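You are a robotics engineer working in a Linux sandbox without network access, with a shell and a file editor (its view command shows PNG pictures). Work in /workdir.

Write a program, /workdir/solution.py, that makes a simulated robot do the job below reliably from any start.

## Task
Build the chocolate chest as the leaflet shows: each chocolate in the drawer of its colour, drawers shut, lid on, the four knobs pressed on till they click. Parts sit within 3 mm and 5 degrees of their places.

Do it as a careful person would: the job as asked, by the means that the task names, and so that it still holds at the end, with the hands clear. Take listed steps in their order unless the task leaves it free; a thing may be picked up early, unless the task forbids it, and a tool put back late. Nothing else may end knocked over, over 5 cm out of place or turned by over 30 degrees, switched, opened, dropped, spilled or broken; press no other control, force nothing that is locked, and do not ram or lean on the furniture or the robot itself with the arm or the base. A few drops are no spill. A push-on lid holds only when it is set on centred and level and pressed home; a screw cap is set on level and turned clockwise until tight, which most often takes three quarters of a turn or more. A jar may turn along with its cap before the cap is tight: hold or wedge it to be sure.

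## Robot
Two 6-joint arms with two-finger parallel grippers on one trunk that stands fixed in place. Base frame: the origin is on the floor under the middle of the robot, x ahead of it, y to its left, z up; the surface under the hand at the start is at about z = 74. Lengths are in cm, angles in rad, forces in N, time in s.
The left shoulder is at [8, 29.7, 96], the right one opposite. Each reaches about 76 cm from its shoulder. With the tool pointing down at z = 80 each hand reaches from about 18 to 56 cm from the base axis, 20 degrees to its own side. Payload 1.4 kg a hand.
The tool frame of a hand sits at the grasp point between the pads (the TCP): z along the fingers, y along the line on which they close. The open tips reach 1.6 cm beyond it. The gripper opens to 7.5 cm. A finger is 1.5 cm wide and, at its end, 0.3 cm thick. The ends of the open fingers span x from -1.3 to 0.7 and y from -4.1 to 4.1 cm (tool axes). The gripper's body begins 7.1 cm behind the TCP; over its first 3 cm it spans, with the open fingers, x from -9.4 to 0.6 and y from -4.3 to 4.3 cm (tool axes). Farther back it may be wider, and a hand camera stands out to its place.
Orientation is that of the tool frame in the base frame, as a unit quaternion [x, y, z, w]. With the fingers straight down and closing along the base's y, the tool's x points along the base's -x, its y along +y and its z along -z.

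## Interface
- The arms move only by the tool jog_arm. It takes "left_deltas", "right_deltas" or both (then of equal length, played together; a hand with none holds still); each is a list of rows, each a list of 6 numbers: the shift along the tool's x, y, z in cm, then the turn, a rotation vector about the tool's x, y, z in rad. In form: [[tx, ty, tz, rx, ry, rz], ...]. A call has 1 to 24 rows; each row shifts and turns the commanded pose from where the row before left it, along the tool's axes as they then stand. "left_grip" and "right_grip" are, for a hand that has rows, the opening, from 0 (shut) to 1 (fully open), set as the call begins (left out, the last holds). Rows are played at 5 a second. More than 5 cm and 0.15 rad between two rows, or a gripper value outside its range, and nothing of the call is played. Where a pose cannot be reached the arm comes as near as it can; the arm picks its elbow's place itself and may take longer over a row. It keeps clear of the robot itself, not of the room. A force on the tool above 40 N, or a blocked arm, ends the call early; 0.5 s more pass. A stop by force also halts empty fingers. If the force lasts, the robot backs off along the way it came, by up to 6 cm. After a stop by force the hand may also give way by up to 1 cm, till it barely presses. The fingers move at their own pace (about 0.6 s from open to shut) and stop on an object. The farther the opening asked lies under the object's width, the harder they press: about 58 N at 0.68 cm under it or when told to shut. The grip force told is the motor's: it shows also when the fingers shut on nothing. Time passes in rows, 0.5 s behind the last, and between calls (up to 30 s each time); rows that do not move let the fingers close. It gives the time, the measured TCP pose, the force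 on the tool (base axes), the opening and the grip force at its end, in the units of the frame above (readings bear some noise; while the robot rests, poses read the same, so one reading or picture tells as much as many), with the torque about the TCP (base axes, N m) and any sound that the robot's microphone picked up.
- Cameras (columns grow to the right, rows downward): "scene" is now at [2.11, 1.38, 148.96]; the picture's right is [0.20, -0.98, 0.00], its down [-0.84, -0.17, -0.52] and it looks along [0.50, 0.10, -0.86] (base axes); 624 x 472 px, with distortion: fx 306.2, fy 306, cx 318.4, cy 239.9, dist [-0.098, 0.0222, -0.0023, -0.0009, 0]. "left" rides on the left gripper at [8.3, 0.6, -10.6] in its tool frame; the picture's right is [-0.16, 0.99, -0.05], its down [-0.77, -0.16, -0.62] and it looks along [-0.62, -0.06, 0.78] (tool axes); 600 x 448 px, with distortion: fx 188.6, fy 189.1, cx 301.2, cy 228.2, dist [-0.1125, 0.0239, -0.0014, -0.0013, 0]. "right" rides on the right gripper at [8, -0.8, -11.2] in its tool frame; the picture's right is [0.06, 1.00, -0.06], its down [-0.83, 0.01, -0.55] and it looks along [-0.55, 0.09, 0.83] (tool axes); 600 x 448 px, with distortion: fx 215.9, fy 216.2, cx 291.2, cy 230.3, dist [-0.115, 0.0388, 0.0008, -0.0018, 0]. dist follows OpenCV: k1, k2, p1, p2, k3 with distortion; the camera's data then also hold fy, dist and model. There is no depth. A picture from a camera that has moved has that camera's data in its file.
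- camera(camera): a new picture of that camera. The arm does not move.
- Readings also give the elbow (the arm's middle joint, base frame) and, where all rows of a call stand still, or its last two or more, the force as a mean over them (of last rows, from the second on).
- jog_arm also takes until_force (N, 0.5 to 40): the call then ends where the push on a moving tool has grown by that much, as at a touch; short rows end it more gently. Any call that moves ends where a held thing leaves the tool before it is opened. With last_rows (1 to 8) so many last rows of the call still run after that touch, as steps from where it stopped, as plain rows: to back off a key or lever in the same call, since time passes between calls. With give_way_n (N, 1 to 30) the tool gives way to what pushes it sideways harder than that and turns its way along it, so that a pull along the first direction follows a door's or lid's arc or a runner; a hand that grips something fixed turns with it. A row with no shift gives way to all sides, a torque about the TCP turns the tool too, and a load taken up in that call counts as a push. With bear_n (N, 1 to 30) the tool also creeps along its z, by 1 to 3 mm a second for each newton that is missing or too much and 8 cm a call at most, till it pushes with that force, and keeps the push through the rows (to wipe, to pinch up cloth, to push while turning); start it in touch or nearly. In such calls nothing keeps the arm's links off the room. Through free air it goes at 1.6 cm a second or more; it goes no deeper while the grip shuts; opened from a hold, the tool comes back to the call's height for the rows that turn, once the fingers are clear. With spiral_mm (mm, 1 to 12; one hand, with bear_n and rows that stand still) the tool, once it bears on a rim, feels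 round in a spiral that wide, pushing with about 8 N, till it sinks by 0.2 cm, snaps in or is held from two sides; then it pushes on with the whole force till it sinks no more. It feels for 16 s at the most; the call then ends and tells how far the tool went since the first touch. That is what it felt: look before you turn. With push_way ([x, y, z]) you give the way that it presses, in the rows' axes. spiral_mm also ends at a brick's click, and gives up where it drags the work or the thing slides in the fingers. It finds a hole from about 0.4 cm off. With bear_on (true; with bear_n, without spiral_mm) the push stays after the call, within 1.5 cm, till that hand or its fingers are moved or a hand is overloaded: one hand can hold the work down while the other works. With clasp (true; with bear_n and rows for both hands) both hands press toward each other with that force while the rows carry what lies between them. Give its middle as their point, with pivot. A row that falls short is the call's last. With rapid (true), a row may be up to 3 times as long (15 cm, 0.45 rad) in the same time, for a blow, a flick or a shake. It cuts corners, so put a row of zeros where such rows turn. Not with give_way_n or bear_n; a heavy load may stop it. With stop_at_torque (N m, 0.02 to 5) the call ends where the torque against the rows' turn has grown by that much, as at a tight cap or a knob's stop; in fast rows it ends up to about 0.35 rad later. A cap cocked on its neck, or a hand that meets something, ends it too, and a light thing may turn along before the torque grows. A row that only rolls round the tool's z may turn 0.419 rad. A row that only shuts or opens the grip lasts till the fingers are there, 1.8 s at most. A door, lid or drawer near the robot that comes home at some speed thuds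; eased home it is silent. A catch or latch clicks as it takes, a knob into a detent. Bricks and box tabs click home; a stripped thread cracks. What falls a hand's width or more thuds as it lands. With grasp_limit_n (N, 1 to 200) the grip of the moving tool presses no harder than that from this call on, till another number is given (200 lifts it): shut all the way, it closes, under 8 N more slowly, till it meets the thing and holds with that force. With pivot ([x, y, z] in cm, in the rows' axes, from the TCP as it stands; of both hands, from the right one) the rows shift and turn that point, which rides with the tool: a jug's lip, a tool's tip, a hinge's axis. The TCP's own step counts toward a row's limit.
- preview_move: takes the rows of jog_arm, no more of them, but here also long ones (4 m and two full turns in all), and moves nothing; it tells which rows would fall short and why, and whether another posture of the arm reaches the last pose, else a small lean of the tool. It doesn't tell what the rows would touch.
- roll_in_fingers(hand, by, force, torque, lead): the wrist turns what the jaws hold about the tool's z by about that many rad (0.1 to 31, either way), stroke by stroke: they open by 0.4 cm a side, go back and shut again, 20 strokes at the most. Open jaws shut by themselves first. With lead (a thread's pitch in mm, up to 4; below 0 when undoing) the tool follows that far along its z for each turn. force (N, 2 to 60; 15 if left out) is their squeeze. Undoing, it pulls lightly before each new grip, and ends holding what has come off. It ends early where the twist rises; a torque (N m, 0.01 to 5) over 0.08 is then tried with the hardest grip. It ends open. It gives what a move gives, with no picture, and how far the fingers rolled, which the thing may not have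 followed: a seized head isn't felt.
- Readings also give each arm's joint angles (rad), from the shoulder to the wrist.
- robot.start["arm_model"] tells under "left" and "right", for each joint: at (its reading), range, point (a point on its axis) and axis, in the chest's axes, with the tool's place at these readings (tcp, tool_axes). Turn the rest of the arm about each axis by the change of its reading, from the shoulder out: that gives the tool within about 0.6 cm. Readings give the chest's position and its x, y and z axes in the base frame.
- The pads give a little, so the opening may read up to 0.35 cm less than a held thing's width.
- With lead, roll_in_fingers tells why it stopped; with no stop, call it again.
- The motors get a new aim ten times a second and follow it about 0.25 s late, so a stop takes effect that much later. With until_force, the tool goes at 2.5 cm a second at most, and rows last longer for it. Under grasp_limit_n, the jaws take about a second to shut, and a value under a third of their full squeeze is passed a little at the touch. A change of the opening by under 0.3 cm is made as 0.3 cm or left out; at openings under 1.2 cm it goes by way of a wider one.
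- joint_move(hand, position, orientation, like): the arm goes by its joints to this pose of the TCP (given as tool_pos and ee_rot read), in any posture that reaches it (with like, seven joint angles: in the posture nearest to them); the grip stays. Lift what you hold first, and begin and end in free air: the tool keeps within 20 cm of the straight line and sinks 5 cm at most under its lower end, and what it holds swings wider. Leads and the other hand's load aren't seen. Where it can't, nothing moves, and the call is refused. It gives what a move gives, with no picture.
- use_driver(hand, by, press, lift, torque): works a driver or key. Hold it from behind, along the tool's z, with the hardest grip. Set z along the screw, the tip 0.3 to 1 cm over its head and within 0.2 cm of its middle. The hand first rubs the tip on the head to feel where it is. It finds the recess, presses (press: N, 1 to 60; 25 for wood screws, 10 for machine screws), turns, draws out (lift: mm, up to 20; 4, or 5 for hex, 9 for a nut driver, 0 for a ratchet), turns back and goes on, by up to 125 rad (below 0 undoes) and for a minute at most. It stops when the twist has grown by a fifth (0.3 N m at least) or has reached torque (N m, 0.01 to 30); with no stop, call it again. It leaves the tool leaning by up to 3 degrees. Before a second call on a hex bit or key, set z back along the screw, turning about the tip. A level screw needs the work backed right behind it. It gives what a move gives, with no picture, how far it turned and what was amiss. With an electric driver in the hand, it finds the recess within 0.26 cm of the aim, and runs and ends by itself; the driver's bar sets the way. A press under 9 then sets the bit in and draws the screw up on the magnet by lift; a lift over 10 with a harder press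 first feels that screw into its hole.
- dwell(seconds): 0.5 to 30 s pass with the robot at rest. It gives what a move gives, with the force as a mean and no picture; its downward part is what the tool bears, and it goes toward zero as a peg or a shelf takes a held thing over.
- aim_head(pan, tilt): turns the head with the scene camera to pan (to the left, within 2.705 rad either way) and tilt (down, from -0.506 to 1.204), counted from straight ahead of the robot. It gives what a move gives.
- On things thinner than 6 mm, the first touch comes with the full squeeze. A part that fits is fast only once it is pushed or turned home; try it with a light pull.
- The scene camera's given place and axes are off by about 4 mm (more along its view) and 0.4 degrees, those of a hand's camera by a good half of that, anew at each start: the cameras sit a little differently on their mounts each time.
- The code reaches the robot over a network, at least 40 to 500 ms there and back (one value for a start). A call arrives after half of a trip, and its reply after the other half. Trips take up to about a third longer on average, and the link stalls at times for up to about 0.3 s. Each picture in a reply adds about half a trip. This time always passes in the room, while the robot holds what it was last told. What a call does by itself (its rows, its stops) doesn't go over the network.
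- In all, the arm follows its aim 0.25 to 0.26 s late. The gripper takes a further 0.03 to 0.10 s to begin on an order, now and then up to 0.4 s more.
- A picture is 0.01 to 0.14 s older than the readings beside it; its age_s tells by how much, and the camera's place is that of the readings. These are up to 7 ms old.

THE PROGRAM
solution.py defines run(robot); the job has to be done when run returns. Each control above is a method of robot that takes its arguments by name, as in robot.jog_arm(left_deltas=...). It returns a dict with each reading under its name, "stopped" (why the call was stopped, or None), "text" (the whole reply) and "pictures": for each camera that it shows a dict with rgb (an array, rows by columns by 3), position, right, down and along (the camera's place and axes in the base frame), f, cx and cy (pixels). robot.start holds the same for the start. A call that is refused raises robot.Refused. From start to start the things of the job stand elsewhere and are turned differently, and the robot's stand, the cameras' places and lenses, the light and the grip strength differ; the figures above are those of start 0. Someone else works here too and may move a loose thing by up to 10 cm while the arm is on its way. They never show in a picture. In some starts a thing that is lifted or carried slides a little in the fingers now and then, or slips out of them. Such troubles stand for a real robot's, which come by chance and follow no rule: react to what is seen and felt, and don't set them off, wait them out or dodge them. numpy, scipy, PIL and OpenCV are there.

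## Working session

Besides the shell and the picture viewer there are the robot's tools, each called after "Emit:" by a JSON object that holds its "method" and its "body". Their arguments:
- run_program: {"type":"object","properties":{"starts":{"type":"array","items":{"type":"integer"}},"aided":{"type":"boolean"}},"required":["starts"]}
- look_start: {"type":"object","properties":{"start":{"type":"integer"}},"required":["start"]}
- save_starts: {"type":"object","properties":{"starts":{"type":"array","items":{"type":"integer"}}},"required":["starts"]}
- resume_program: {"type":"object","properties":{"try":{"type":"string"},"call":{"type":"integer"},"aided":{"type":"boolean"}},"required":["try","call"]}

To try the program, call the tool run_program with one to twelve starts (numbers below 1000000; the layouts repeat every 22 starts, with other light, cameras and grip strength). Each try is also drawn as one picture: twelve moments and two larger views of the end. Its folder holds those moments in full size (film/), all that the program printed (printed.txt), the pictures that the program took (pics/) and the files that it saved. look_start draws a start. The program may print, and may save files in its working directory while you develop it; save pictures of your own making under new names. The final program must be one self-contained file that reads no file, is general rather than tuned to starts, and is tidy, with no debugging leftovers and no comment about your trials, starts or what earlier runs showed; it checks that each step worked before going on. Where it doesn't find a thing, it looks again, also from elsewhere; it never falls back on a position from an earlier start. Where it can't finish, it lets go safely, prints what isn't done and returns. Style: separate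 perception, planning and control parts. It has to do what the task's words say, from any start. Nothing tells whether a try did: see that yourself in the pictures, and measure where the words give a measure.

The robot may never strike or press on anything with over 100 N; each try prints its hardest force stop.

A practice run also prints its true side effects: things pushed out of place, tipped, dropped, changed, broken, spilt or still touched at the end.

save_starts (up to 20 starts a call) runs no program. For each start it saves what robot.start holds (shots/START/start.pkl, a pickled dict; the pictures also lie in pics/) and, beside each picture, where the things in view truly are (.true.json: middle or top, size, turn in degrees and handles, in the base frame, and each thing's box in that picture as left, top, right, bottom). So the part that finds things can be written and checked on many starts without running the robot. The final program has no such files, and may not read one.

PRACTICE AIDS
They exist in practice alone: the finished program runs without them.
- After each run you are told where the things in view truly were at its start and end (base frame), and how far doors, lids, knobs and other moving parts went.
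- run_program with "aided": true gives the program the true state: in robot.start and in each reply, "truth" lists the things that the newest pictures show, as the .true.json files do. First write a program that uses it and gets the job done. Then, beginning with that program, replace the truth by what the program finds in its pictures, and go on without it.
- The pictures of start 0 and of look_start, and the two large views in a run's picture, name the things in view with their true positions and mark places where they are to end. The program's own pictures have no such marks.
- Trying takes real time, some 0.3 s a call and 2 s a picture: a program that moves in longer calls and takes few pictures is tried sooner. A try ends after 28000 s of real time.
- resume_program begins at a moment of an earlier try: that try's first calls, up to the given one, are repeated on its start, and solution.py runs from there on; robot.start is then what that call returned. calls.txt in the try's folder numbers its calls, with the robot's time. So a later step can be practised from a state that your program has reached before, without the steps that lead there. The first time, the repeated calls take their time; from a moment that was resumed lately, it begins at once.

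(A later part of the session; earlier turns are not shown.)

```bash
cd /workdir && cat src/l_fitting.py src/m_job.py
```

```text
# =============================================================================
# Skills 3: fitting parts into the chest
# =============================================================================

PRESS_FORCES = (4, 7, 10, 13, 16, 20)


class Fitter(Worker):
    def place_on(self, parent, local):
        return self.belief.pose(parent) @ self.belief.scaled(local)

    def watch(self, arm, part, *others):
        view = self.look(arm, part, *others, self.carcass)
        if part.parent == arm.hand:
            self.check_hold(arm, part, view)
        if view.denies(self.carcass) and not track_part(view, self.carcass, 2.0):
            raise Trouble("the chest is not where it was")
        return view

    def go_to_chest(self, arm, tool, opening=None):
        """Travel to the chest, and make sure that nobody has moved it meanwhile."""
        chest, before = self.carcass, self.belief.pose(self.carcass)
        self.go(arm, tool, opening)
        view = self.look(arm, chest, *filter(None, [arm.holding()]))
        if (view.denies(chest) and not track_part(view, chest, 2.0)
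                or separation(before, self.belief.pose(chest))[0] > 1.5):
            self.survey()
            raise Trouble("the chest has been moved")

    def look_from_side(self, arm, plate):
        """A hand sees a plate that it holds only edge on, so the other hand looks at its face."""
        helper, T = self.arms[other(arm.hand)], self.belief.pose(plate)
        q = plan_view(self.belief, helper.hand, T[:3, 3] + Z, 29, along=T[:3, 0])
        if q is not None and helper.travel(q, FULLY_OPEN):
            self.belief.loosen(plate, freedom(plate) * 0.3)
            self.look(helper, plate, self.carcass)
        self.park([helper.hand])

    def steer(self, arm, part, parent, local, points, step):
        """Move, look and correct till points of the held part are where `local` puts them."""
        def goal():
            place = self.place_on(parent, local)
            tool = place @ inv(part.local)
            return tool, gauge(tool, apply(place, points * self.belief.scale),
                               self.belief.pose(parent)[:3, :3], step.tolerance)

        chest = self.belief.pose(self.carcass)
        for _ in range(4 if step.free else 2):
            tool, care = goal()
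            if step.free:
                arm.trim(tool, care * 1.2)
            else:
                arm.glide([tool], step=0.35, care=care)
            self.watch(arm, part, self.carcass if part.kind == "knob" else parent)
            if arm.miss(*goal()) < 1:
                return True
            if separation(chest, self.belief.pose(self.carcass))[0] > 0.35:
                return False
        return step.free and arm.miss(*goal()) < 2.5

    def guide(self, arm, step, aim, turn):
        """Lead a held part through the stages of its way; False where it catches."""
        part, parent = step.part, step.parent
        self.watch(arm, part, parent)
        if part is self.divider:
            self.look_from_side(arm, part)
        if part.kind == "knob":
            self.back_chest(parent)
        self.link.clicks, points = 0, apply(inv(turn), step.way.points)
        through = all(self.steer(arm, part, parent, aim @ stage_.offset @ turn, points, stage_)
                      for stage_ in step.way.stages[1:])
        if part.kind != "knob":
            return through
        part.fast = (through or self.link.clicks > 0) and self.press_home(arm, part, parent)
        return part.fast

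    def insert(self, step):
        """Fetch a part and put it into its seat; where it catches, draw back and aim anew."""
        belief, part, parent, seat, way = self.belief, *step
        seating = plan_seating(belief, part, self.place_on(parent, seat), way)
        arm = self.fetch(part, lambda hand, grasp: seating(hand, grasp)[0])
        turn = seating(arm.hand, arm.grasp)[1]

        def tool_at(stage_):
            return self.place_on(parent, seat @ stage_.offset @ turn) @ inv(part.local)

        self.go_to_chest(arm, tool_at(way.stages[0]))
        rest = belief.scaled(seat) @ pose(R=rot_z(yaw_of(turn)))
        part.haunt, is_in = None if part is self.divider else (parent, rest), False
        for step_aside in (0, 1, -1, 2, -2):
            aim = seat @ pose(way.doubt * step_aside + release_lift(belief, part))
            try:
                is_in = self.guide(arm, step, aim, turn)
            finally:
                if not is_in and arm.holding():
                    arm.glide([tool_at(stage_) for stage_ in way.stages[1::-1]])
            if is_in:
                short = (inv(self.place_on(parent, seat)) @ belief.pose(part))[1, 3]
                self.let_go(arm, part, parent, shifted(rest, Y * short * (part.kind == "drawer")),
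                            way.spare, way.retreat)
                return self.check_seat(arm, part)
        part.tumbled = part.is_round
        raise Trouble(f"the {part.name} does not go in")

    def check_seat(self, arm, part):
        """Look at a part that has been let go; from above, if it does not show from here."""
        view = self.watch(arm, part, part.parent)
        if not view.confirms(part):
            view = self.inspect(part, hand=arm.hand, along=Z)
        if view.denies(part) and view.fits[part].fill < 0.8:
            self.belief.lose(part)
            raise Trouble(f"the {part.name} has not stayed in its seat")

    def back_chest(self, drawer):
        """Set the right hand's fingertips against the back wall, behind a drawer's peg."""
        belief, arm, chest = self.belief, self.arms["right"], self.carcass
        tool, opening = plan_backing(belief, chest, drawer)
        if tool is None:
            raise Trouble("the right hand does not get behind the chest")
        if (np.array(separation(arm.tool, belief.pose(chest) @ tool)) > (1.5, 0.1)).any():
            self.go(arm, belief.pose(chest) @ shifted(tool, 1.2 * Y), opening)
        self.look(arm, chest)
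        arm.glide([belief.pose(chest) @ shifted(tool, -0.05 * Y)], step=0.4)
        self.look(arm, chest)

    def press_home(self, arm, knob, drawer):
        """Press a knob against the backing hand, ever harder till it clicks.

        If no click is heard, a light pull tells: a knob that is fast takes the drawer along.
        """
        backer, push = self.arms["right"], self.belief.pose(self.carcass)[:3, 1]
        rest = {arm: arm.q, backer: backer.q}
        for force in PRESS_FORCES:
            if self.link.clicks or not clasp(rest, {arm: push * force, backer: -push * force}):
                break
        clasp(rest, dict.fromkeys(rest, np.zeros(3)))
        if self.link.clicks:
            return True
        arm.glide([shifted(arm.tool, -0.9 * push)], step=0.3)
        self.watch(arm, knob, drawer)
        return separation(self.belief.pose(knob), self.place_on(drawer, PEG))[0] < 0.15

    def push_home(self, step):
        """Push a part that lies in the chest to the back, with both fingertips."""
        belief, arm, part, push = self.belief, self.use("left"), step.part, step.way.push
        seat, has_knob = belief.scaled(step.seat), any(kin.fast for kin in belief.family(part))
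        tips = seat @ pose(push.point * belief.scale, tool_axes(QUARTER, rad(44)))

        def tool(ahead, up=0.0):
            return belief.pose(self.carcass) @ shifted(tips, (0, ahead, up)) @ pose((0.6, 0, -FINGER_TIP))

        for beyond in (0.15, 0.3, 0.45):
            start = min(part.local[1, 3] - seat[1, 3], 0) - 1.2 - 1.9 * has_knob
            self.go(arm, tool(start), push.opening)
            arm.trim(tool(start), tool_gauge(tool(start), (0.1 + 0.1 * push.opening, ) * 2 + (0.3,)))
            arm.glide([tool(beyond)], step=0.35, care=tool_gauge(tool(beyond), 0.2))
            belief.put(part, self.carcass, seat, freedom(part) * 0.2)
            arm.glide([tool(start), tool(start - 0.5, 3.0)], step=1.5)
            self.go(arm, belief.pose(self.carcass) @ seat @ push.lookout, FULLY_OPEN)
            self.check_seat(arm, part)
            if self.sits(step):
                return
        if part is self.divider:
            belief.attach(part, None)
        elif not has_knob:
            self.pull_out(part)
        raise Trouble(f"the {part.name} does not go home")

    def sits(self, step):
        """Whether a part was in its seat when last seen. It cannot be too deep or too far back."""
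        part = step.part
        off = inv(self.belief.scaled(step.seat)) @ part.local
        distance = norm(np.clip(off[:3, 3], (-1, -1, 0), (1, part.is_round, 1)))
        return (part.located and part.parent is step.parent and not part.tumbled
                and (part.fast or part.kind != "knob")
                and distance < (0.18 if step.way.push else 0.28) and tilt_of(off) < rad(4)
                and norm(off[:3, 3]) < 0.6)


# =============================================================================
# The job
# =============================================================================

Step = namedtuple("Step", "part parent seat way")
TRIES = 10
OTHER_GAZES = (dict(pan=0.15, tilt=0.65), dict(pan=0.6, tilt=0.8), dict(pan=-0.25, tilt=0.8))


class Builder(Fitter):
    def __init__(self, robot):
        super().__init__(robot)
        self.steps, self.divider_kept = [], False

    def prepare(self):
        """Read the leaflet, find the parts and learn the errors of both arms."""
        for hand in HANDS:
            self.arms[hand].sweep([PARKED[hand]])
        self.steps = self.leaflet_steps(self.read_order())
        self.survey()
        for hand in HANDS:
            self.calibrate(self.use(hand))
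        for part in self.belief.parts:
            with suppress(Trouble):
                self.locate(part, untouched=True)

    def read_order(self):
        votes = Counter()
        for gaze in (OVERVIEW, *OTHER_GAZES):
            self.link.call("aim_head", **gaze)
            votes.update(read_leaflet(self.view("scene")))
            (order, best), (_, second) = votes.most_common(2)
            if best > 1.15 * second:
                self.link.call("aim_head", **OVERVIEW)
                return order
        raise Trouble("the leaflet cannot be read")

    def leaflet_steps(self, order):
        """What the leaflet shows, in its order; `order` gives each bay's colour."""
        def frame_step(part):
            return Step(part, self.carcass, SEATS[part.kind], WAYS_IN[part.kind])

        def row_steps(bays, way):
            drawers = [Step(self.drawers[order[bay]], self.carcass, BAYS[bay], way) for bay in bays]
            return drawers + [Step(self.chocolates[order[bay]], self.drawers[order[bay]], CUP,
                                   WAYS_IN["chocolate"]) for bay in bays]

        return [frame_step(self.divider), *row_steps((1, 0), WAYS_IN["lower drawer"]),
                frame_step(self.shelf), *row_steps((3, 2), WAYS_IN["upper drawer"]),
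                frame_step(self.lid),
                *(Step(knob, self.drawers[order[bay]], PEG, WAYS_IN["knob"])
                  for knob, bay in zip(self.knobs, (1, 0, 3, 2)))]

    def make_room(self, wanted):
        """Have the chest stand at its building place, with nothing but `wanted` near its front."""
        belief, chest = self.belief, self.carcass
        self.locate(chest)
        if self.home is None:
            self.home = plan_home(belief, chest, self.table)
        self.home[2, 3] = belief.table
        astray = (np.array(separation(belief.pose(chest), self.home)) > (2.5, 0.2)).any()
        astray &= self.lid.parent is not chest
        place, margin = (self.home, 2.0) if astray else (belief.pose(chest), 1.0)
        for part in in_the_way(belief, chest, place, margin):
            if part is not self.stand and (astray or part is not wanted):
                self.move(part, self.stations(part))
        if astray:
            self.move(chest, [(self.home, 0)])

    def fit(self, step):
        part = step.part
        for earlier in self.steps[:[s.part for s in self.steps].index(part)]:
            if not self.sits(earlier):
                self.fit(earlier)
        self.locate(part)
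        self.make_room(part)
        if part is self.divider and part.parent is None and abs(self.belief.pose(part)[2, 0]) > 0.75:
            self.hold_out(part)
        if part.kind == "drawer" and part.parent is None:
            self.stand_up(part)
        if not (self.sits(step) or step.way.push and part.parent is step.parent):
            self.insert(step)
        if step.way.push:
            self.push_home(step)
        if part.kind == "chocolate" and not self.sits(step):
            self.belief.lose(part)
            self.locate(part)
        if not self.sits(step):
            part.tumbled = part.kind == "chocolate"
            raise Trouble(f"the {part.name} does not sit right")

    def check_front(self):
        """Look at the finished chest, and put right what has moved."""
        arm, chest = self.use("left"), self.carcass
        lookout = pose((0, -8.5, 10.5), tool_axes(QUARTER, rad(35)))
        self.go_to_chest(arm, self.belief.pose(chest) @ lookout, FULLY_OPEN)
        self.watch(arm, self.lid, *self.drawers.values())
        for step in self.steps:
            if step.part.kind in ("drawer", "lid") and not self.sits(step):
                self.fit(step)

    def take_stock(self):
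        """Empty the hands and see anew where everything is.

        The divider cannot stand by itself, so it gets a second chance in the hand.
        """
        for arm in self.arms.values():
            if arm.holding() is self.divider:
                self.divider_kept = not self.divider_kept
                if self.divider_kept:
                    continue
            if arm.holding():
                self.put_aside(arm)
        self.survey()
        for part in self.belief.parts:
            if part.tumbled:
                self.locate(part)

    def persist(self, action, *arguments):
        """Try again after a setback, or after a picture that the fitting could make nothing of."""
        for _ in range(TRIES):
            try:
                if self.steps:
                    self.take_stock()
                return action(*arguments)
            except (Trouble, ValueError, ArithmeticError, cv2.error) as trouble:
                print(f"Setback: {trouble}.")
        raise Trouble("too many setbacks in one step")

    def build(self):
        self.persist(self.prepare)
        for step in self.steps:
            self.persist(self.fit, step)
        self.persist(self.check_front)

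    def clear_hands(self):
        for arm in self.arms.values():
            with suppress(Trouble):
                if arm.holding():
                    self.put_aside(arm)
        with suppress(Trouble):
            self.park()


def run(robot):
    builder = Builder(robot)
    try:
        builder.build()
        print("The chest is built.")
    except Trouble as trouble:
        missing = [step.part.name for step in builder.steps if not builder.sits(step)]
        print(f"Stopped: {trouble}. Not done: {', '.join(missing) or 'the checks'}.")
    finally:
        builder.clear_hands()
```

```bash
cd /workdir && cat src/j_control.py src/i_ways.py
```

```text
# =============================================================================
# Control: soft joints with friction, steered by their readings and by sight
# =============================================================================

FRICTION = np.array([4, 1, 6, 6, 6, 5]) / 1000
SHOULDER_FRICTION_BY_LOAD = 0.0014
STOP_SCATTER = np.array([1.0, 1.5, 2.0, 2.0, 2.2, 2.0]) / 1000
RUN_UP = np.array([0, 12, -13, 14, 12, 12]) / 1000
STIFFNESS = np.array([80, 80, 80, 10, 10, 10]) * 100
JOINT_SETS = np.array(list(itertools.product((0.0, 1.0), repeat=6)))


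class Trouble(Exception):
    """A step did not work out; it may be tried again."""


class Link:
    """The robot's controls, with an ear for clicks and for word that an arm touches something."""

    def __init__(self, robot):
        self.robot, self.clicks, self.leaning = robot, 0, False

    def call(self, control, **arguments):
        try:
            reply = getattr(self.robot, control)(**arguments)
        except self.robot.Refused as refusal:
            raise Trouble(f"{control} is refused: {refusal}") from refusal
        self.clicks += any(line.startswith("heard") and ("snap" in line or "click" in line)
                           for line in reply["text"].splitlines())
        self.leaning = "leant on" in reply["text"]
        return reply


def gauge(tool, points, axes, tolerance):
    """The matrix that turns a shift and turn of the tool into errors of points that it carries.

    The errors are taken along `axes`, in units of `tolerance` (for all, by axis or by point).
    """
    return np.vstack([np.c_[axes.T, -axes.T @ skew(point - tool[:3, 3])] / allowed[:, None]
                      for point, allowed in zip(points, np.broadcast_to(tolerance, points.shape))]
                     + [np.eye(6)[3:] / 0.06])


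def tool_gauge(tool, tolerance):
    return gauge(tool, apply(tool, [(0, -2, 1), (0, 2, 1), (-1, 0, -1)]), np.eye(3), tolerance)


def play(aims, **options):
    """Play motor aims, given for one arm or both, as rows; False if the robot stopped early."""
    link, belief = next((arm.link, arm.belief) for arm in aims)
    reply = link.call("jog_arm", **{arm.hand + "_deltas": arm.rows(aims[arm]) for arm in aims}, **options)
    belief.read(reply)
    for arm in aims:
        arm.aim = arm.q if reply["stopped"] else aims[arm][-1]
        pressed = abs(arm.aim - arm.q) > 0.003
        belief.arms[arm.hand].play[pressed] = np.sign(arm.aim - arm.q)[pressed]
    if reply["stopped"]:
        for arm in aims:
            arm.restate()
        for part in (arm.holding() for arm in aims):
            if part and "left the tool" in reply["stopped"]:
                belief.lose(part)
                raise Trouble(f"the {part.name} has slipped out")
    return not reply["stopped"]


def clasp(rest, forces):
    """Let arms push with given forces, without leaving their `rest` postures."""
    goals = {arm: q + jacobian(arm.hand, q)[:3].T @ forces[arm] / STIFFNESS for arm, q in rest.items()}
    count = max(len(arm.steps(arm.aim, goal, 0.8)) for arm, goal in goals.items())
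    return play({arm: [*np.linspace(arm.aim, goal, min(count, 22) + 1)[1:], goal]
                 for arm, goal in goals.items()})


class Arm:
    """One arm. It keeps the commanded pose, and learns how far each joint stops short of it."""

    def __init__(self, link, belief, hand):
        self.link, self.belief, self.hand = link, belief, hand
        self.aim, self.grasp = self.q, None
        self.bias, self.friction, self.way = np.zeros(6), FRICTION.copy(), np.zeros(6)
        self.restate()

    @property
    def q(self):
        return self.belief.arms[self.hand].q

    @property
    def gap(self):
        return self.belief.arms[self.hand].gap

    @property
    def tool(self):
        return self.belief.pose(self.hand)

    def holding(self):
        return next((part for part in self.belief.parts if part.parent == self.hand), None)

    def restate(self):
        """Set the commanded pose outright, so that program and robot agree on it."""
        T = forward(self.hand, np.clip(self.aim, JOINT_LOW + 0.01, JOINT_HIGH - 0.01))
        with suppress(Trouble):
            self.belief.read(self.link.call(
                "joint_move", hand=self.hand, position=T[:3, 3].tolist(),
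                orientation=Rotation.from_matrix(T[:3, :3]).as_quat().tolist()))

    def relax(self):
        """Drop what is left of the last command, and with it any push."""
        if self.send(self.steps(self.aim, self.q, 3.0)):
            self.restate()

    def rows(self, aims):
        poses = [forward(self.hand, q) for q in [self.aim, *aims]]
        return [untwist(inv(a) @ b).tolist() for a, b in zip(poses, poses[1:])]

    def send(self, aims, opening=None, **options):
        if opening is not None:
            options[self.hand + "_grip"] = float(np.clip(opening / FULLY_OPEN, 0, 1))
        return all(play({self: aims[first:first + 24]}, **options) for first in range(0, len(aims), 24))

    def steps(self, start, goal, step):
        """Even steps of the joints, each within `step` cm and the turn that a row allows."""
        for count in itertools.count(int(abs(goal - start).max() / 0.14) + 1):
            aims = np.linspace(start, goal, count + 1)
            poses = [forward(self.hand, q) for q in aims]
            if (np.array([separation(a, b) for a, b in zip(poses, poses[1:])]) < (step, 0.13)).all():
                return list(aims[1:])

    def sweep(self, postures, opening=None, step=3.2):
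        """Pass through postures; if the robot stops on the way, go on more slowly."""
        for number, posture_ in enumerate(postures, 1):
            for slower in (1, 2, 3):
                aims = self.steps(self.aim, posture_, step / slower)
                if number == len(postures):
                    aims[-1:] = [posture_ + ([self.aim, *aims][-2] - posture_) * k for k in (0.3, 0, 0)]
                if self.send(aims, opening):
                    break
            else:
                return False
        return self.arrived()

    def arrived(self):
        """The robot holds back from its own body without a word; the readings tell."""
        there = abs(self.aim - self.q).max() < 0.06 and not self.link.leaning
        if not there:
            self.relax()
        return there

    def travel(self, q, opening=None):
        if abs(q - self.q).max() > 0.3:
            self.restate()
        held = [part for part in self.belief.located() if part.root().parent == self.hand]
        back = inv(self.tool)
        room = Room(self.belief, self.hand, dict.fromkeys(held))
        load = [(part.shape, back @ self.belief.pose(part)) for part in held]
        return self.sweep(room.route(self.q, q, max(self.gap, opening or 0), load), opening)

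    def shut(self, squeeze, opening):
        return self.send([self.aim], opening, grasp_limit_n=squeeze)

    def open(self, opening):
        return self.send([self.aim], min(opening, FULLY_OPEN))

    def motors(self, T):
        """Motor angles that truly bring the tool to T, with all known errors taken out."""
        q = self.belief.motors_for(self.hand, T, -0.02)
        if q is None:
            return None
        return q + self.belief[self.hand, "offset"] - self.belief.joint_error(self.hand, q)

    def lead(self, way):
        """How far the aim of each joint must be ahead of it to move it that way."""
        load = abs(gravity_torques(self.hand, self.q)) * np.eye(6)[1]
        return self.bias + way * (self.friction + SHOULDER_FRICTION_BY_LOAD * load)

    def follow(self, moves, **options):
        """Turn the joints by each row of `moves` in turn, leading them by friction and play."""
        belief, taken_up = self.belief, self.belief.arms[self.hand].play
        way, furthest, aims = np.zeros(6), np.zeros(6), []
        for move in moves:
            turning = abs(move - furthest) > np.where(way == 0, 1e-5, 0.002)
            way = np.where(turning, np.sign(move - furthest), way)
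            furthest = np.where((move - furthest) * way > 0, move, furthest)
            slack = -belief[self.hand, "play"] * (way - taken_up) * abs(way)
            aims += self.steps(aims[-1] if aims else self.aim, self.q + move + slack + self.lead(way), 4.5)
        self.way = way
        return self.send(aims + aims[-1:], **options)

    def glide(self, poses, step=0.6, care=None, **options):
        """Move the tool along straight lines.

        `care` is a gauge of the errors that matter. Joints whose move would add more scatter
        than it removes error stay where they are.
        """
        path = [U for a, b in zip([self.tool, *poses], poses) for U in straight(a, b, step, 0.1)]
        targets = [self.motors(T) for T in [self.tool, *path]]
        if any(q is None for q in targets):
            return False
        moves = np.array(targets[1:]) - targets[0]
        active, wanted = self.choose_joints(moves, care)
        moves += np.outer(np.linspace(0, 1, len(moves) + 1)[1:], wanted - moves[-1])
        return self.follow(moves * active, **options)

    def withdraw(self, way=None):
        for distance in (3, 2):
            if self.glide([backed_off(self.tool, distance, way)], step=1.0):
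                break

    def lift(self, up):
        """Raise the hand; if its load sticks, pull harder by aiming higher."""
        start = self.tool
        for height in (2.5, 3.5, 4.5, 6.0):
            goals = [shifted(start, up * height * share) for share in (1, 0.7, 0.4, 0)]
            self.glide([next((T for T in goals if self.motors(T) is not None), start)])
            if (self.tool[:3, 3] - start[:3, 3]) @ up > 1.0:
                break

    def nudge(self, T, care):
        """A small move. Most joints would stick and then jump, so they take a run-up."""
        start, goal = self.motors(self.tool), self.motors(T)
        if start is None or goal is None:
            return False
        active, wanted = self.choose_joints(np.array([goal - start]), care)
        return self.follow([wanted - RUN_UP * active * k for k in (1, 1, 0.5, 0)])

    def choose_joints(self, moves, care):
        J = (tool_gauge(self.tool, 0.1) if care is None else care) @ jacobian(
            self.hand, self.q + moves[-1] + self.belief[self.hand, "offset"])
        needed, choices = abs(moves).max(axis=0) > 0.02, []
        for active in JOINT_SETS[(JOINT_SETS >= needed).all(axis=1)]:
            wanted = moves[-1] * active
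            wanted += np.linalg.solve((J * active).T @ (J * active) + np.eye(6) * 300,
                                      (J * active).T @ J @ (moves[-1] - wanted))
            miss = np.sum((J @ (wanted - moves[-1])) ** 2) + np.sum((J * active * STOP_SCATTER) ** 2)
            choices.append((miss + 1e3 * (not active.any()), active, wanted))
        return min(choices, key=lambda choice: choice[0])[1:]

    def learn_friction(self, start):
        """After a move through free air: see how far the joints have stopped short."""
        error = (self.aim - self.q - self.lead(self.way)).clip(-0.012, 0.012) * abs(self.way)
        error *= (abs(self.q - start) > 0.0012) | (error * self.way > 0) | (RUN_UP != 0)
        self.bias = (self.bias + 0.4 * error).clip(-0.015, 0.015)
        self.friction = (self.friction + 0.15 * error * self.way).clip(FRICTION - 0.004, 0.015)

    def miss(self, T, care):
        """The largest error by a gauge, between the tool and T."""
        tool = self.tool
        return abs(care @ np.r_[T[:3, 3] - tool[:3, 3], rot_log(T[:3, :3] @ tool[:3, :3].T)]).max()

    def trim(self, T, care, tries=4):
        """Correct by the readings till the tool is at T, as the gauge has it."""
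        for _ in range(tries):
            start, near = self.q, separation(self.tool, T)[0] < 0.8
            if self.miss(T, care) < 1 or not (
                    (self.nudge(T, care) if near else self.glide([T], 1.0)) and self.arrived()):
                break
            self.learn_friction(start)
        return self.miss(T, care) < 1


# =============================================================================
# Planning 3: the way of each part into its seat
# =============================================================================

def stage(y, z, tilt, tolerance, free=False):
    """A pose short of the seat, with the far edge `tilt` degrees down; `free` if nothing touches."""
    return SimpleNamespace(offset=pose((0, y, z), rot_x(-rad(tilt))), free=free,
                           tolerance=np.array(tolerance))


def way_in(points, stages, hands, spare, retreat=None, doubt=(0.04, 0, 0), push=None):
    """`points` on the part are steered through `stages`; new tries are off by steps of `doubt`."""
    return SimpleNamespace(points=np.array(points, float), stages=stages, hands=hands, spare=spare,
                           retreat=retreat, doubt=np.array(doubt), push=push)


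def last_push(point, opening, lookout):
    """The fingertips push the part home at `point`; then the hand looks at it from `lookout`."""
    return SimpleNamespace(point=np.array(point), opening=opening, lookout=lookout)


def foot(x, y):
    return [(-x, y, 0), (x, y, 0), (-x, -y, 0), (x, -y, 0)]


def drawer_way(sticking_out):
    return way_in(foot(2.6, 3.3), [
        stage(-8.3, 1.0, 0, 1.0),
        stage(-7.3, 0.5, 0, [(0.045, 0.2, 0.15)] * 2 + [(0.08, 0.2, 0.2)] * 2, free=True),
        stage(-5.8, 0.45, 0, (0.15, 0.4, 0.3)),
        stage(-4.5, 0.3, 0, (0.2, 0.45, 0.3)),
        stage(-sticking_out, 0.05, 0, (0.2, 0.4, 0.3))], ("left",), 1.2,
        push=last_push(PEG[:3, 3], 2.8, pose((0, -3.5, 9.5), tool_axes(QUARTER, rad(15)))))


WAYS_IN = {
    "divider": way_in([(0, 3.2, 0), (0, 3.2, 3.4), (0, -3.2, 0)], [
        stage(-6.0, 5.5, 5, 1.0),
        stage(-0.3, 4.1, 5, [(0.03, 0.13, 0.15), (0.07, 0.2, 0.3), (0.1, 0.3, 0.3)], free=True),
        stage(-0.3, 2.9, 5, (0.15, 0.3, 0.4)),
        stage(0.2, 1.5, 1.5, (0.12, 0.35, 0.4)),
        stage(0.35, 0.05, 1.2, (0.15, 0.7, 0.28))], ("left",), 1.2,
        push=last_push((0, -3.22, 1.6), 0.0, pose((-6, -4.5, 9), tool_axes(rad(62), rad(22))))),
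    "lower drawer": drawer_way(2.6),
    "upper drawer": drawer_way(1.95),
    "shelf": way_in(foot(6.0, 3.2), [
        stage(-1.0, 7.0, 6, 1.0),
        stage(-0.35, 5.55, 6, [(0.04, 0.15, 0.15)] * 2 + [(0.06, 0.2, 0.2)] * 2, free=True),
        stage(-0.35, 4.4, 6, (0.15, 0.3, 0.3)),
        stage(0.15, 4.35, 4, (0.15, 0.3, 0.3)),
        stage(0.15, 3.2, 0, (0.2, 0.35, 0.45)),
        stage(0.0, -0.2, 0, (0.2, 0.3, 0.5))], ("left",), 1.5),
    "lid": way_in(foot(6.6, 3.8), [
        stage(0.4, 3.4, 7, 1.0),
        stage(0.4, 1.8, 7, [(0.05, 0.17, 0.17)] * 2 + [(0.07, 0.2, 0.2)] * 2, free=True),
        stage(0.4, 0.85, 7, (0.15, 0.3, 0.3)),
        stage(-0.2, 0.8, 6, (0.15, 0.3, 0.3)),
        stage(-0.15, -0.25, 0, (0.25, 0.35, 0.55))], HANDS, 2.0, Z),
    "chocolate": way_in([(0, 0, 0)], [
        stage(-0.07, 4.2, 0, 1.0),
        stage(-0.07, 3.4, 0, (0.12, 0.2, 0.4), free=True),
        stage(-0.07, 1.2, 0, (0.07, 0.1, 0.2), free=True),
        stage(-0.07, 0.45, 0, (0.15, 0.25, 0.35)),
        stage(0, 0.2, 0, (0.2, 0.5, 0.42))], HANDS, 0.45, Z, (0.04, 0.08, 0)),
    "knob": way_in([(0, 0, 0), (0, 0, 1.8)], [
        stage(1.8, 2.2, 0, 1.0),
        stage(0.05, 0.85, 0, [(0.04, 0.15, 0.05), (0.08, 0.2, 0.09)], free=True),
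        stage(0.12, -0.15, 0, (0.2, 0.45, 0.32))], ("left",), 1.5, None, (0.02, 0.06, 0)),
}


def seatings(kind):
    """The ways (turn, cost) in which a part may be held while it goes into its seat."""
    if kind == "chocolate":
        return [(pose(Z * 1.3 * rad(lean), rot_z(rad(yaw)) @ rot_x(side * rad(lean))), cost)
                for lean, cost in ((0, 0.0), (6, 0.3), (11, 0.7))
                for side in (1, -1)[:1 + bool(lean)] for yaw in (-10, -5, 0, 5, 10, 170, 175, 180, 185, 190)]
    if kind == "knob":
        return [(pose(R=rot_z(QUARTER)), 0.0)]
    return [(np.eye(4), 0.0)] + [(HALF_TURN, 0.0)] * (kind != "drawer")


def plan_seating(belief, part, seat, way):
    """A function that gives the cost and the turn of the best seating for a hand and a grasp."""
    known = {}
    rooms = {hand: Room(belief, hand, {part: None}, False) for hand in way.hands}
    first, last = (seat @ belief.scaled(way.stages[k].offset) for k in (0, -1))

    def cost_of(hand, grasp, turn):
        before = posture(belief, hand, first @ turn @ tool_in_part(grasp, belief.scale))
        if before is None:
            return None
        cost = grasp_cost(rooms[hand], grasp, last @ turn, 0.15, way.spare, way.retreat)
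        return None if cost is None else cost + 2 * posture_cost(before)

    def best(hand, grasp):
        if (hand not in way.hands or grasp.style in ("wall", "ends", "edges")
                or part.kind == "chocolate" and grasp.pitch not in (0, 10)):
            return None, None
        even = pose(R=rot_z(-grasp.heading * part.is_round))
        key = hand, *(even @ tool_in_part(grasp, 1)).round(3).ravel()
        if key not in known:
            choices = [(cost + toll + 0.8 * (1 + ((turn @ even)[:3, :3] @ grasp.axes)[0, 1]), turn)
                       for turn, toll in seatings(part.kind)
                       if (cost := cost_of(hand, grasp, turn @ even)) is not None]
            known[key] = min(choices, key=lambda choice: choice[0], default=(None, np.eye(4)))
        return known[key][0], known[key][1] @ even

    return best


def release_lift(belief, part):
    """How much higher a deeply held chocolate is let go, so that the fingertips stay off its cup."""
    tips = apply(inv(part.local), (0, PAD_MIDDLE, FINGER_TIP))[2] / belief.scale
    return Z * np.clip(CUP_DEPTH - tips, 0, 0.45) * (part.kind == "chocolate")


def plan_backing(belief, carcass, drawer):
    """The right hand's pose on the chest, and its opening, with both fingertips behind a peg."""
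    x, _, z = apply(drawer.local, PEG[:3, 3] * belief.scale)
    room, choices = Room(belief, "right"), []
    for (slant, opening), lean in itertools.product(((15, 4.5), (25, 3.6), (35, 2.8), (45, 2.2)),
                                                    (-25, -15)):
        tips = pose((x, BACK_WALL * belief.scale, z), rot_y(rad(slant)) @ tool_axes(QUARTER, rad(lean)))
        tool = tips @ pose((-0.6, 0, -FINGER_TIP))
        q = posture(belief, "right", belief.pose(carcass) @ shifted(tool, 1.2 * Y))
        if q is not None:
            crowding = 0.5 - room.clearance(q, opening, limit=0.5)
            choices.append((posture_cost(q) + 0.04 * (slant + lean) + 6 * crowding, tool, opening))
    return min(choices, key=lambda choice: choice[0], default=(0, None, None))[1:]
```

```bash
cd /workdir && cat tools/lg.sh; cat dev/x3.py; tools/lg.sh 074_start1035 85 108 s | cut -c1-200 | head -50
```

```text
#!/bin/bash
# lg.sh RUN from to [g]
if [ -d /workdir/runs/$1 ]; then f=/workdir/runs/$1/log.txt; else f=$(ls -d /workdir/runs/$1* | head -1)/log.txt; fi
awk -v a=$2 -v b=$3 '{n=substr($1,2)+0} n>=a&&n<=b' $f | if [ "$4" = g ]; then cat; elif [ "$4" = s ]; then grep -v ' glide \| look '; else grep -v ' glide '; fi | sed -E 's/ [0-9]+s\]/]/; s/-0\.( |\])/0\1/g; s/([0-9])\.( |\])/\1\2/g; s/  */ /g; s/\[ /[/g; s/ \]/]/g; s/chocolate/choc/g' | cut -c1-200
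def experiment(job,name):
    if name is None:
        job.persist(job.prepare);log(job.belief.scale,job.belief.table);checkpoint(job,'-1')
    try:
        for n,step in list(enumerate(job.steps))[int(name)+1 if name else 0:]:
            job.persist(job.fit,step);checkpoint(job,str(n))
        job.persist(job.check_front);[true_seat(job,s) for s in job.steps];print('DONE')
    except Trouble as t:print(t)
    job.clear_hands()
TRIES=5
[85] SETDOWN knob [30 24] 30 [0 0 1]
[96] PICK knob right round [0 0 1.65] 45 0 at [43.7 -5.8 0] 2 up [0 0 1]
[105] gap 1.66 of 1.78 60.1
[107] SETDOWN knob [34 32] 60 [0 0 1]
[107] PRINT Setback: the knob does not get to its place.
[107] SETDOWN knob [44 -6] 2 [0 0 1]
```

```bash
cd /workdir && tools/lg.sh 074_start1035 800 960 s | cut -c1-170 | head -70
```

```text
[802] SURVEY missing [] wall [0.01 -1 0 59.55] off []
[802] PICK lid right round [0 0 2.15] 30 0 at [41.6 -33.9 0] 88 up [0 0 1]
[810] gap 3.7 of 3.76 60.4
[823] STEER lid [0.4 1.8] True [0.4 0.1 0.5] [-0.2 -1.1 0.2] F [0 0 0]
[825] STEER lid [0.4 0.85] True [0.2 -0.1 -1.5] [0.1 -0.4 -1.2] F [0 0 1]
[827] STEER lid [-0.2 0.8] True [1.4 1.1 -1.7] [1 0.7 0.2] F [1 0 0]
[829] STEER lid [-0.15 -0.25] True [-0.6 1.2 3.4] [-0.5 1.2 3.8] F [0 1 3]
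[832] INSERTED lid [-0.7 -0.4 0.7 0.1 -0.5 179.9]
[832] TRUE lid [-2 0 -0.8] 0
[833] CHECKPOINT 10
[837] SURVEY missing [] wall [0.01 -1 0 59.55] off []
[837] PICK knob left round [0 0 1.65] -40 0 at [28 14.1 0] 29 up [0 0 1]
[844] gap 1.68 of 1.78 60.1
[876] STEER knob [0.05 0.85] True [-0.6 -1.5 -0.2] [-0.4 -1.5 -0.5] F [0 0 0]
[880] STEER knob [0.12 -0.15] False [-0.5 -6.7 -3.4] [-0.5 -6.7 -3] F [-3 2 4]
[902] STEER knob [0.05 0.85] True [-0.1 -1.6 -0.2] [-0.2 -1.6 -0.2] F [0 0 1]
[906] STEER knob [0.12 -0.15] False [-0.9 -4.9 -3.2] [-1 -4.9 -2.8] F [-4 3 4]
[920] STEER knob [0.05 0.85] True [-0.2 -1.3 0] [-0.2 -1.3 0.1] F [-1 0 0]
[924] STEER knob [0.12 -0.15] False [-0.5 -4.8 -1.9] [-0.6 -4.8 -1.6] F [-3 3 4]
[934] STEER knob [0.05 0.85] True [-0.1 -1.3 -0.3] [-0.1 -1.3 -0.2] F [0 1 1]
[938] STEER knob [0.12 -0.15] False [-1.1 -5.2 -3.7] [-1 -5.2 -3.4] F [0 1 1]
[947] STEER knob [0.05 0.85] True [0.1 -0.4 -0.2] [0.4 -0.4 -0.1] F [0 0 1]
[951] STEER knob [0.12 -0.15] False [-0.5 -7.3 -2.1] [-0.7 -7.3 -1.7] F [-6 5 7]
[952] PRINT Setback: the knob does not go in.
[955] SETDOWN knob [42 20] 150 [0 0 1]
```

```bash
cd /workdir && cat dev/hooks.py | head -120
```

```text
import pickle,os,time,sys,traceback
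class Spy:
    def __init__(s,robot):s.r=robot;s.start=robot.start;s.Refused=robot.Refused;s.n=0;s.clock=robot.start.get('clock',0);s.truth=None
    def __getattr__(s,k):
        if k.startswith('__'):raise AttributeError(k)
        def f(**kw):
            s.n+=1
            try:r=getattr(s.r,k)(**kw)
            except s.Refused as e:s.n-=1;log('REFUSED',k,e);raise
            s.clock=r.get('clock',s.clock);s.truth=r.get('truth',s.truth) if k=='camera' else s.truth
            if k!='camera':s.last=r
            if k=='camera':s.sum=int(np.asarray(r['pictures'][kw['camera']]['rgb']).sum(dtype='i8'))
            if r.get('stopped'):log('STOP',r['stopped'][:150])
            extra=[l for l in r['text'].split('\n') if l and not l.startswith(('clock','left','right','chest','head'))]
            if extra and k!='camera' and not r.get('stopped') and not (len(extra)==1 and 'stops so far' in extra[0]):log('TEXT',' | '.join(extra)[:260])
            return r
        return f
SPY=None
def log(*a):
    with open('log.txt','a') as f:print('[%d %.0fs]'%(SPY.n,SPY.clock),*[round(float(x),2) if isinstance(x,(float,np.floating)) else x for x in a],file=f)
def mm(T):return (untwist(T)*([10]*3+[57.3]*3)).round(1)
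_track=track
def track(view,focus=(),**kw):
    B=view.belief;C0=view.camera()[0];before={p:p.local.copy() for p in focus}
    _track(view,focus,**kw)
    if view.name!='scene':
        log('look',view.name[0],mm(inv(C0)@view.camera()[0]),sum(f.good for f in view.fits.values()),*['| %s %s'%(p.name,'%d %.2f %.2f %.2f %s'%(f.good,f.support,f.fill,f.shown,mm(inv(before[p])@p.local)) if (f:=view.fits.get(p)) else 'unseen') for p in dict.fromkeys(focus)])
    dump(view,focus)
def dump(view,focus):
    B=view.belief;os.makedirs('ov',exist_ok=True)
    placed=view.bodies()
    pickle.dump((view.name,view.lens.gain,view.told,inv(view.camera()[0])@pose(Z*(B.table+MAT)),B.arms[view.name].gap if view.name!='scene' else 0,
        [((k.kind,k.flavour) if isinstance(k,Part) else k,T,s,view.confirms(k),k in view.fits,k in focus) for k,(sh,T,s) in placed.items() if isinstance(k,Part) or k==view.name],SPY.sum,view.camera()[0],SPY.truth),open('ov/%03d.pkl'%SPY.n,'wb'))
def wrap_method(cls,name,pre=None,post=None):
    f=getattr(cls,name)
    def g(s,*a,**k):
        if pre:pre(s,*a,**k)
        r=f(s,*a,**k)
        if post:post(s,r,*a,**k)
        return r
    g.__name__=name;setattr(cls,name,g)
wrap_method(Worker,'approach',lambda s,a,p,g:log('PICK',p.name,a.hand,g.style,g.point,g.pitch,round(57.3*norm(rot_log(g.lean))),'at',where(s.belief,p)))
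wrap_method(Worker,'take_hold',lambda s,a,p,g:log('gap',a.gap,'of',g.width*s.belief.scale,SPY.last[a.hand+'_grasp_force']))
wrap_method(Worker,'set_down',lambda s,a,p,T:log('SETDOWN',p.name,T[:2,3].round(),round(math.degrees(yaw_of(T))),T[2,:3].round(1)))
wrap_method(Observer,'survey',None,lambda s,r:log('SURVEY missing',[p.name for p in s.belief.parts if not p.located],'wall',s.belief.walls[0],'off',offs(s.belief)))
wrap_method(Observer,'look_at',lambda s,p,*a,**k:log('LOOKAT',p.round()))
def where(B,p):
    T=B.pose(p);return '%s %d up %s'%((T[:3,3]-Z*B.table).round(1),math.degrees(yaw_of(T)),T[2,:3].round(1))
def offs(B):
    L=parse_truth(SPY.truth or []);out=[]
    for p in B.located():
        m=apply(B.pose(p),p.shape.middle*B.scale);c=[(norm(m-t['centre']),T) for k,T,t in L if k==p.name]
        if c:
            d,T=min(c,key=lambda x:x[0]);a=0 if p.is_round else abs(math.degrees(wrap(yaw_of(T)-yaw_of(B.pose(p)),math.pi*(1+(p.kind=='carcass')))))
            if d>1.5 or a>12:out.append('%s %.1f %d'%(p.name,d,a))
    return out
_mo=make_out
def make_out(view,part,table,spot=None):
    t=time.process_time();r=_mo(view,part,table,spot);seen={}
    for g in sorted(part.glimpses[0] if part.glimpses else [],key=lambda g:-g.score):seen.setdefault('askew' if g.askew else '%d%d%d'%tuple(g.pose[2,:3].round()),round(float(g.score),2))
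    m=apply(view.belief.pose(part),part.shape.middle);tr=sorted([(round(float(norm(m-t['centre'])),1),t['yaw'],t['tilt']) for k,T,t in parse_truth(SPY.truth or []) if k==part.name])[:1]
    log('FIND',part.name,r,*([view.fits[part].merit,where(view.belief,part)] if r else []),*['%s:%s'%x for x in seen.items()],'%.0fs'%(time.process_time()-t),'true',*tr)
    dump(view,[part])
    return r
def true_seat(job,step):
    L=parse_truth(SPY.truth or []);B=job.belief;C=[T for k,T,t in L if k=='carcass']
    if not C:return
    want=B.scaled(step.seat) if step.parent is job.carcass else B.scaled([s.seat for s in job.steps if s.part is step.parent][0])@B.scaled(step.seat)
    want=apply(want,step.part.shape.middle*B.scale)
    c=[((apply(inv(C[0]),t['centre'])-want)*10,t['tilt']) for k,T,t in L if k==step.part.name]
    if c:e,t=min(c,key=lambda x:norm(x[0]));log('TRUE',step.part.name,e.round(1),t)
def _steer(s,r,arm,p,par,local,pts,step):
    pl=s.place_on(par,local);R=s.belief.pose(par)[:3,:3];k=s.belief.scale
    e=(apply(s.belief.pose(p),pts*k)-apply(pl,pts*k))@R*10
    log('STEER',p.name,step.offset[1:3,3],r,e[0].round(1),e[-1].round(1),'F',np.round(SPY.last[arm.hand+'_ft_force']))
wrap_method(Fitter,'steer',None,_steer)
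wrap_method(Fitter,'insert',None,lambda s,r,st:log('INSERTED',st.part.name,mm(inv(s.belief.scaled(st.seat))@st.part.local)))
wrap_method(Fitter,'push_home',None,lambda s,r,st:log('SHUT',st.part.name,mm(inv(s.belief.scaled(st.seat))@st.part.local)))
wrap_method(Builder,'fit',None,lambda s,r,st:true_seat(s,st))
wrap_method(Arm,'relax',lambda s:log('RELAX',s.hand,((s.aim-s.q)*1000).round()))
def _glide(s,r,poses,*a,**k):
    q=s.motors(poses[-1])
    log('  glide',s.hand[0],r,'left',mm(inv(poses[-1])@s.tool),'aim-q',((s.aim-s.q)*1000).round().astype(int),'way',getattr(s,'way',np.zeros(6)).astype(int),'dq',None if q is None else ((q-s.q)*1000).round().astype(int),'q2 %.2f'%s.q[2])
wrap_method(Arm,'glide',None,_glide)
wrap_method(Arm,'nudge',None,lambda s,r,T,c:_glide(s,'nudge',[T]))
_print=print
def print(*a,**k):
    if 'file' not in k:
        log('PRINT',*a)
        if sys.exception() and not isinstance(sys.exception(),Trouble):log('EXC',traceback.format_exc())
    _print(*a,**k)
def checkpoint(job,name):
    job.arms['left'].send([job.arms['left'].aim]);job.link.robot=None
    class P(pickle.Pickler):
        def persistent_id(s,o):
            return o.__name__ if isinstance(o,type) and globals().get(o.__name__) is o and (o is Step or o.__module__==Part.__module__) else None
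    f='/workdir/ck/%.1f_%.2f.pkl'%(SPY.clock,SPY.last['left_tool_pos'][0]);P(open(f,'wb')).dump((job,name,SPY.n))
    job.link.robot=SPY
    log('CHECKPOINT',name)
def refresh(job):
    for p in job.belief.parts:p.shape=shape_of(p.kind,p.flavour);[p.__dict__.setdefault(k,v) for k,v in vars(Part(p.kind,p.flavour)).items()]
    d=[s.part.flavour for s in job.steps if s.part.kind=='drawer'];job.steps=job.leaflet_steps([d[1],d[0],d[3],d[2]])
def restore(robot):
    import glob
    class U(pickle.Unpickler):
        def persistent_load(s,n):return globals()[n]
    key=lambda f:(lambda c,x:abs(c-robot.start['clock'])+5*abs(x-robot.start['left_tool_pos'][0]))(*map(float,os.path.basename(f)[:-4].split('_')))
    f=min(sorted(glob.glob('/workdir/ck/*.pkl'),key=os.path.getmtime)[::-1],key=key);job,name,SPY.n=U(open(f,'rb')).load();log('RESTORED',f,name,key(f))
    job.link.robot=SPY;refresh(job)
    return job,name
def run(robot):
    global SPY
    SPY=Spy(robot);t0=time.process_time()
    job,name=restore(robot) if robot.start.get('clock',0)>1 else (Builder(SPY),None)
    try:experiment(job,name)
    except Exception:
        log(traceback.format_exc());_print(traceback.format_exc()[-700:])
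    _print('cpu %.0f calls %d'%(time.process_time()-t0,SPY.n))
_clasp=clasp
```

```bash
cd /workdir && tools/lg.sh 074_start1035 866 882 g | cut -c1-220; echo; tools/lg.sh 074_start1035 955 1030 s | cut -c1-150
```

```text
[866] glide l nudge left [0.2 -0.2 0 0 -0.8 0] aim-q [1 -1 1 10 2 6] way [0 0 0 1 0 1] dq [0 -5 -11 30 -2 1] q2 0.83
[867] look l [0.2 -0.3 -0.7 0.1 0.2 0] 2 | knob 1 1.00 1.00 0.93 [0 0 0.3 0 0 0] | carcass 1 0.72 0.83 0.68 [0 0.1 0 0 0 0]
[868] glide l nudge left [1.5 -0.2 -0.5 -0.1 -0.6 -0.9] aim-q [-1 -2 0 7 2 6] way [0 0 0 1 0 1] dq [-2 -5 -14 29 -4 -15] q2 0.83
[869] glide l nudge left [1.4 0 -0.6 -0.1 -0.7 -0.6] aim-q [0 -1 0 4 1 6] way [0 0 0 1 0 1] dq [-2 -4 -15 29 -4 -10] q2 0.83
[870] glide l nudge left [-1.1 -0.4 -0.1 0 -1.2 -0.6] aim-q [1 -3 1 13 2 1] way [0 0 0 1 0 0] dq [-2 -5 -14 40 -4 -9] q2 0.83
[871] glide l nudge left [-0.6 -0.1 -0.2 0 -1.1 -0.2] aim-q [1 -2 1 13 1 8] way [0 0 0 1 0 1] dq [-1 -4 -14 37 -4 -3] q2 0.83
[872] look l [0.1 -0.3 -0.6 0.1 0.1 -0.1] 2 | knob 1 1.00 1.00 0.93 [0 0 0.2 0 0 0] | carcass 1 0.70 0.81 0.68 [0 0 0 0 0 0]
[873] glide l nudge left [-0.6 -0.5 -0.4 -0.1 -1.2 -1.1] aim-q [1 -2 0 16 1 7] way [0 0 0 1 0 1] dq [-1 -4 -16 40 -5 -19] q2 0.83
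[874] glide l nudge left [-0.7 -0.5 -0.3 -0.1 -1.2 -0.7] aim-q [2 -2 0 19 2 9] way [0 0 0 1 0 1] dq [0 -4 -15 40 -5 -12] q2 0.83
[875] glide l nudge left [0.7 -0.2 -0.5 -0.1 -0.9 -0.5] aim-q [1 -2 1 15 1 7] way [0 0 0 1 0 1] dq [1 -4 -15 33 -5 -8] q2 0.83
[876] look l [0.2 -0.2 -0.5 0.1 0.2 0] 2 | knob 1 1.00 1.00 0.93 [0 0 0.2 0 0 0] | carcass 1 0.71 0.82 0.68 [0 0 0 0 0 0]
[876] STEER knob [0.05 0.85] True [-0.6 -1.5 -0.2] [-0.4 -1.5 -0.5] F [0 0 0]
[877] glide l True left [5.9 0.8 -2.8 -0.1 0.8 0.1] aim-q [0 14 -22 12 9 -6] way [1 1 -1 1 0 -1] dq [-2 3 -14 -4 -3 0] q2 0.79
[878] look l [-0.2 -0.1 -0.5 0.1 0.1 -0.1] 2 | knob 1 1.00 1.00 0.94 [0 0 0.1 0.1 0 0] | carcass 1 0.71 0.77 0.68 [0 0 0 0 0 0]
[879] glide l True left [6 0.5 -2.9 -0.1 1 0.2] aim-q [0 14 -20 1 2 -9] way [0 1 -1 0 0 -1] dq [-2 4 -11 -12 0 1] q2 0.78
[880] look l [-0.2 -0.1 -0.4 0.1 0 0] 2 | knob 1 1.00 1.00 0.94 [0 0 0.2 0.2 0 0] | carcass 1 0.72 0.79 0.67 [0 0 0 0 0 0]
[880] STEER knob [0.12 -0.15] False [-0.5 -6.7 -3.4] [-0.5 -6.7 -3] F [-3 2 4]
[881] glide l True left [1.2 0.7 0.2 0.1 0.4 -0.1] aim-q [-2 -16 7 9 -5 2] way [-1 -1 1 1 0 1] dq [-1 0 1 -7 5 0] q2 0.88
[882] look l [0.2 -0.3 -0.9 0.2 0.1 0] 3 | knob 1 1.00 1.00 0.94 [0 0 0.1 0 0 0] | green drawer 1 0.98 0.93 0.71 [0 0 0 0 0 0] | carcass 1 0.81 0.86 0.65 [0 0.1 0 0 0 0]

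[955] SETDOWN knob [42 20] 150 [0 0 1]
[971] SURVEY missing ['knob'] wall [0.01 -1 0 59.55] off []
[971] LOOKAT [41 20 74]
[974] FIND knob True 1.84 [42 20 0] 0 up [0 0 1] 001:2.3 00-1:1.94 010:1.8 1s true (1.4, -178.0, 0)
[974] LOOKAT [42 20 74]
[977] FIND knob True 1.84 [41.4 19.6 0] 0 up [0 0 1] 001:2.25 010:1.97 00-1:1.87 1s true (0.8, -178.0, 0)
[980] SURVEY missing [] wall [0.01 -1 0 59.55] off []
[980] PICK knob left round [0 0 1.65] -40 0 at [41.4 19.6 0] -2 up [0 0 1]
[983] FIND knob True 1.82 [42.3 20 0] -2 up [0 0 1] 001:2.26 00-1:1.94 010:1.82 1s true (1.6, -178.0, 0)
[985] FIND knob True 1.88 [42.4 20.1 0] -2 up [0 0 1] 001:2.33 00-1:2.02 010:1.82 1s true (1.7, -178.0, 0)
[987] gap 1.71 of 1.78 60.6
[1021] STEER knob [0.05 0.85] True [-0.2 -2.3 -0.5] [-0.6 -2.3 -0.4] F [0 1 0]
[1023] STEER knob [0.12 -0.15] True [-1.1 -4.4 -2.8] [-1 -4.4 -2.4] F [-5 5 8]
[1024] CLASP 4.0 True 0 [-1.6 2 0.2 -0.3 -0.3 0.1] [1.1 -0.1 0.5 0.1 0.2 0] [-4 4 3] [3 -4 0]
[1025] CLASP 7.0 True 0 [-2.8 3.1 0.1 -0.5 -0.5 0.2] [1.9 0 0.9 0.1 0.3 0] [-5 5 1] [4 -4 0]
[1026] TEXT heard: snap
[1026] CLASP 10.0 True 1 [-4.8 4.2 0.2 -0.7 -0.9 0.2] [3 0 1.7 0.1 0.5 0] [-6 5 0] [7 -6 0]
[1027] CLASP 0.0 True 1 [-1.3 -1.1 0 0 -0.3 -0.4] [-0.7 -0.5 0.7 0 -0.1 0.1] [0 0 1] [-1 0 0]
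[1030] INSERTED knob [-0.1 -0.4 0.6 0 -0.1 30]
[1030] TRUE knob [0.4 0.1 -0.9] 90
```

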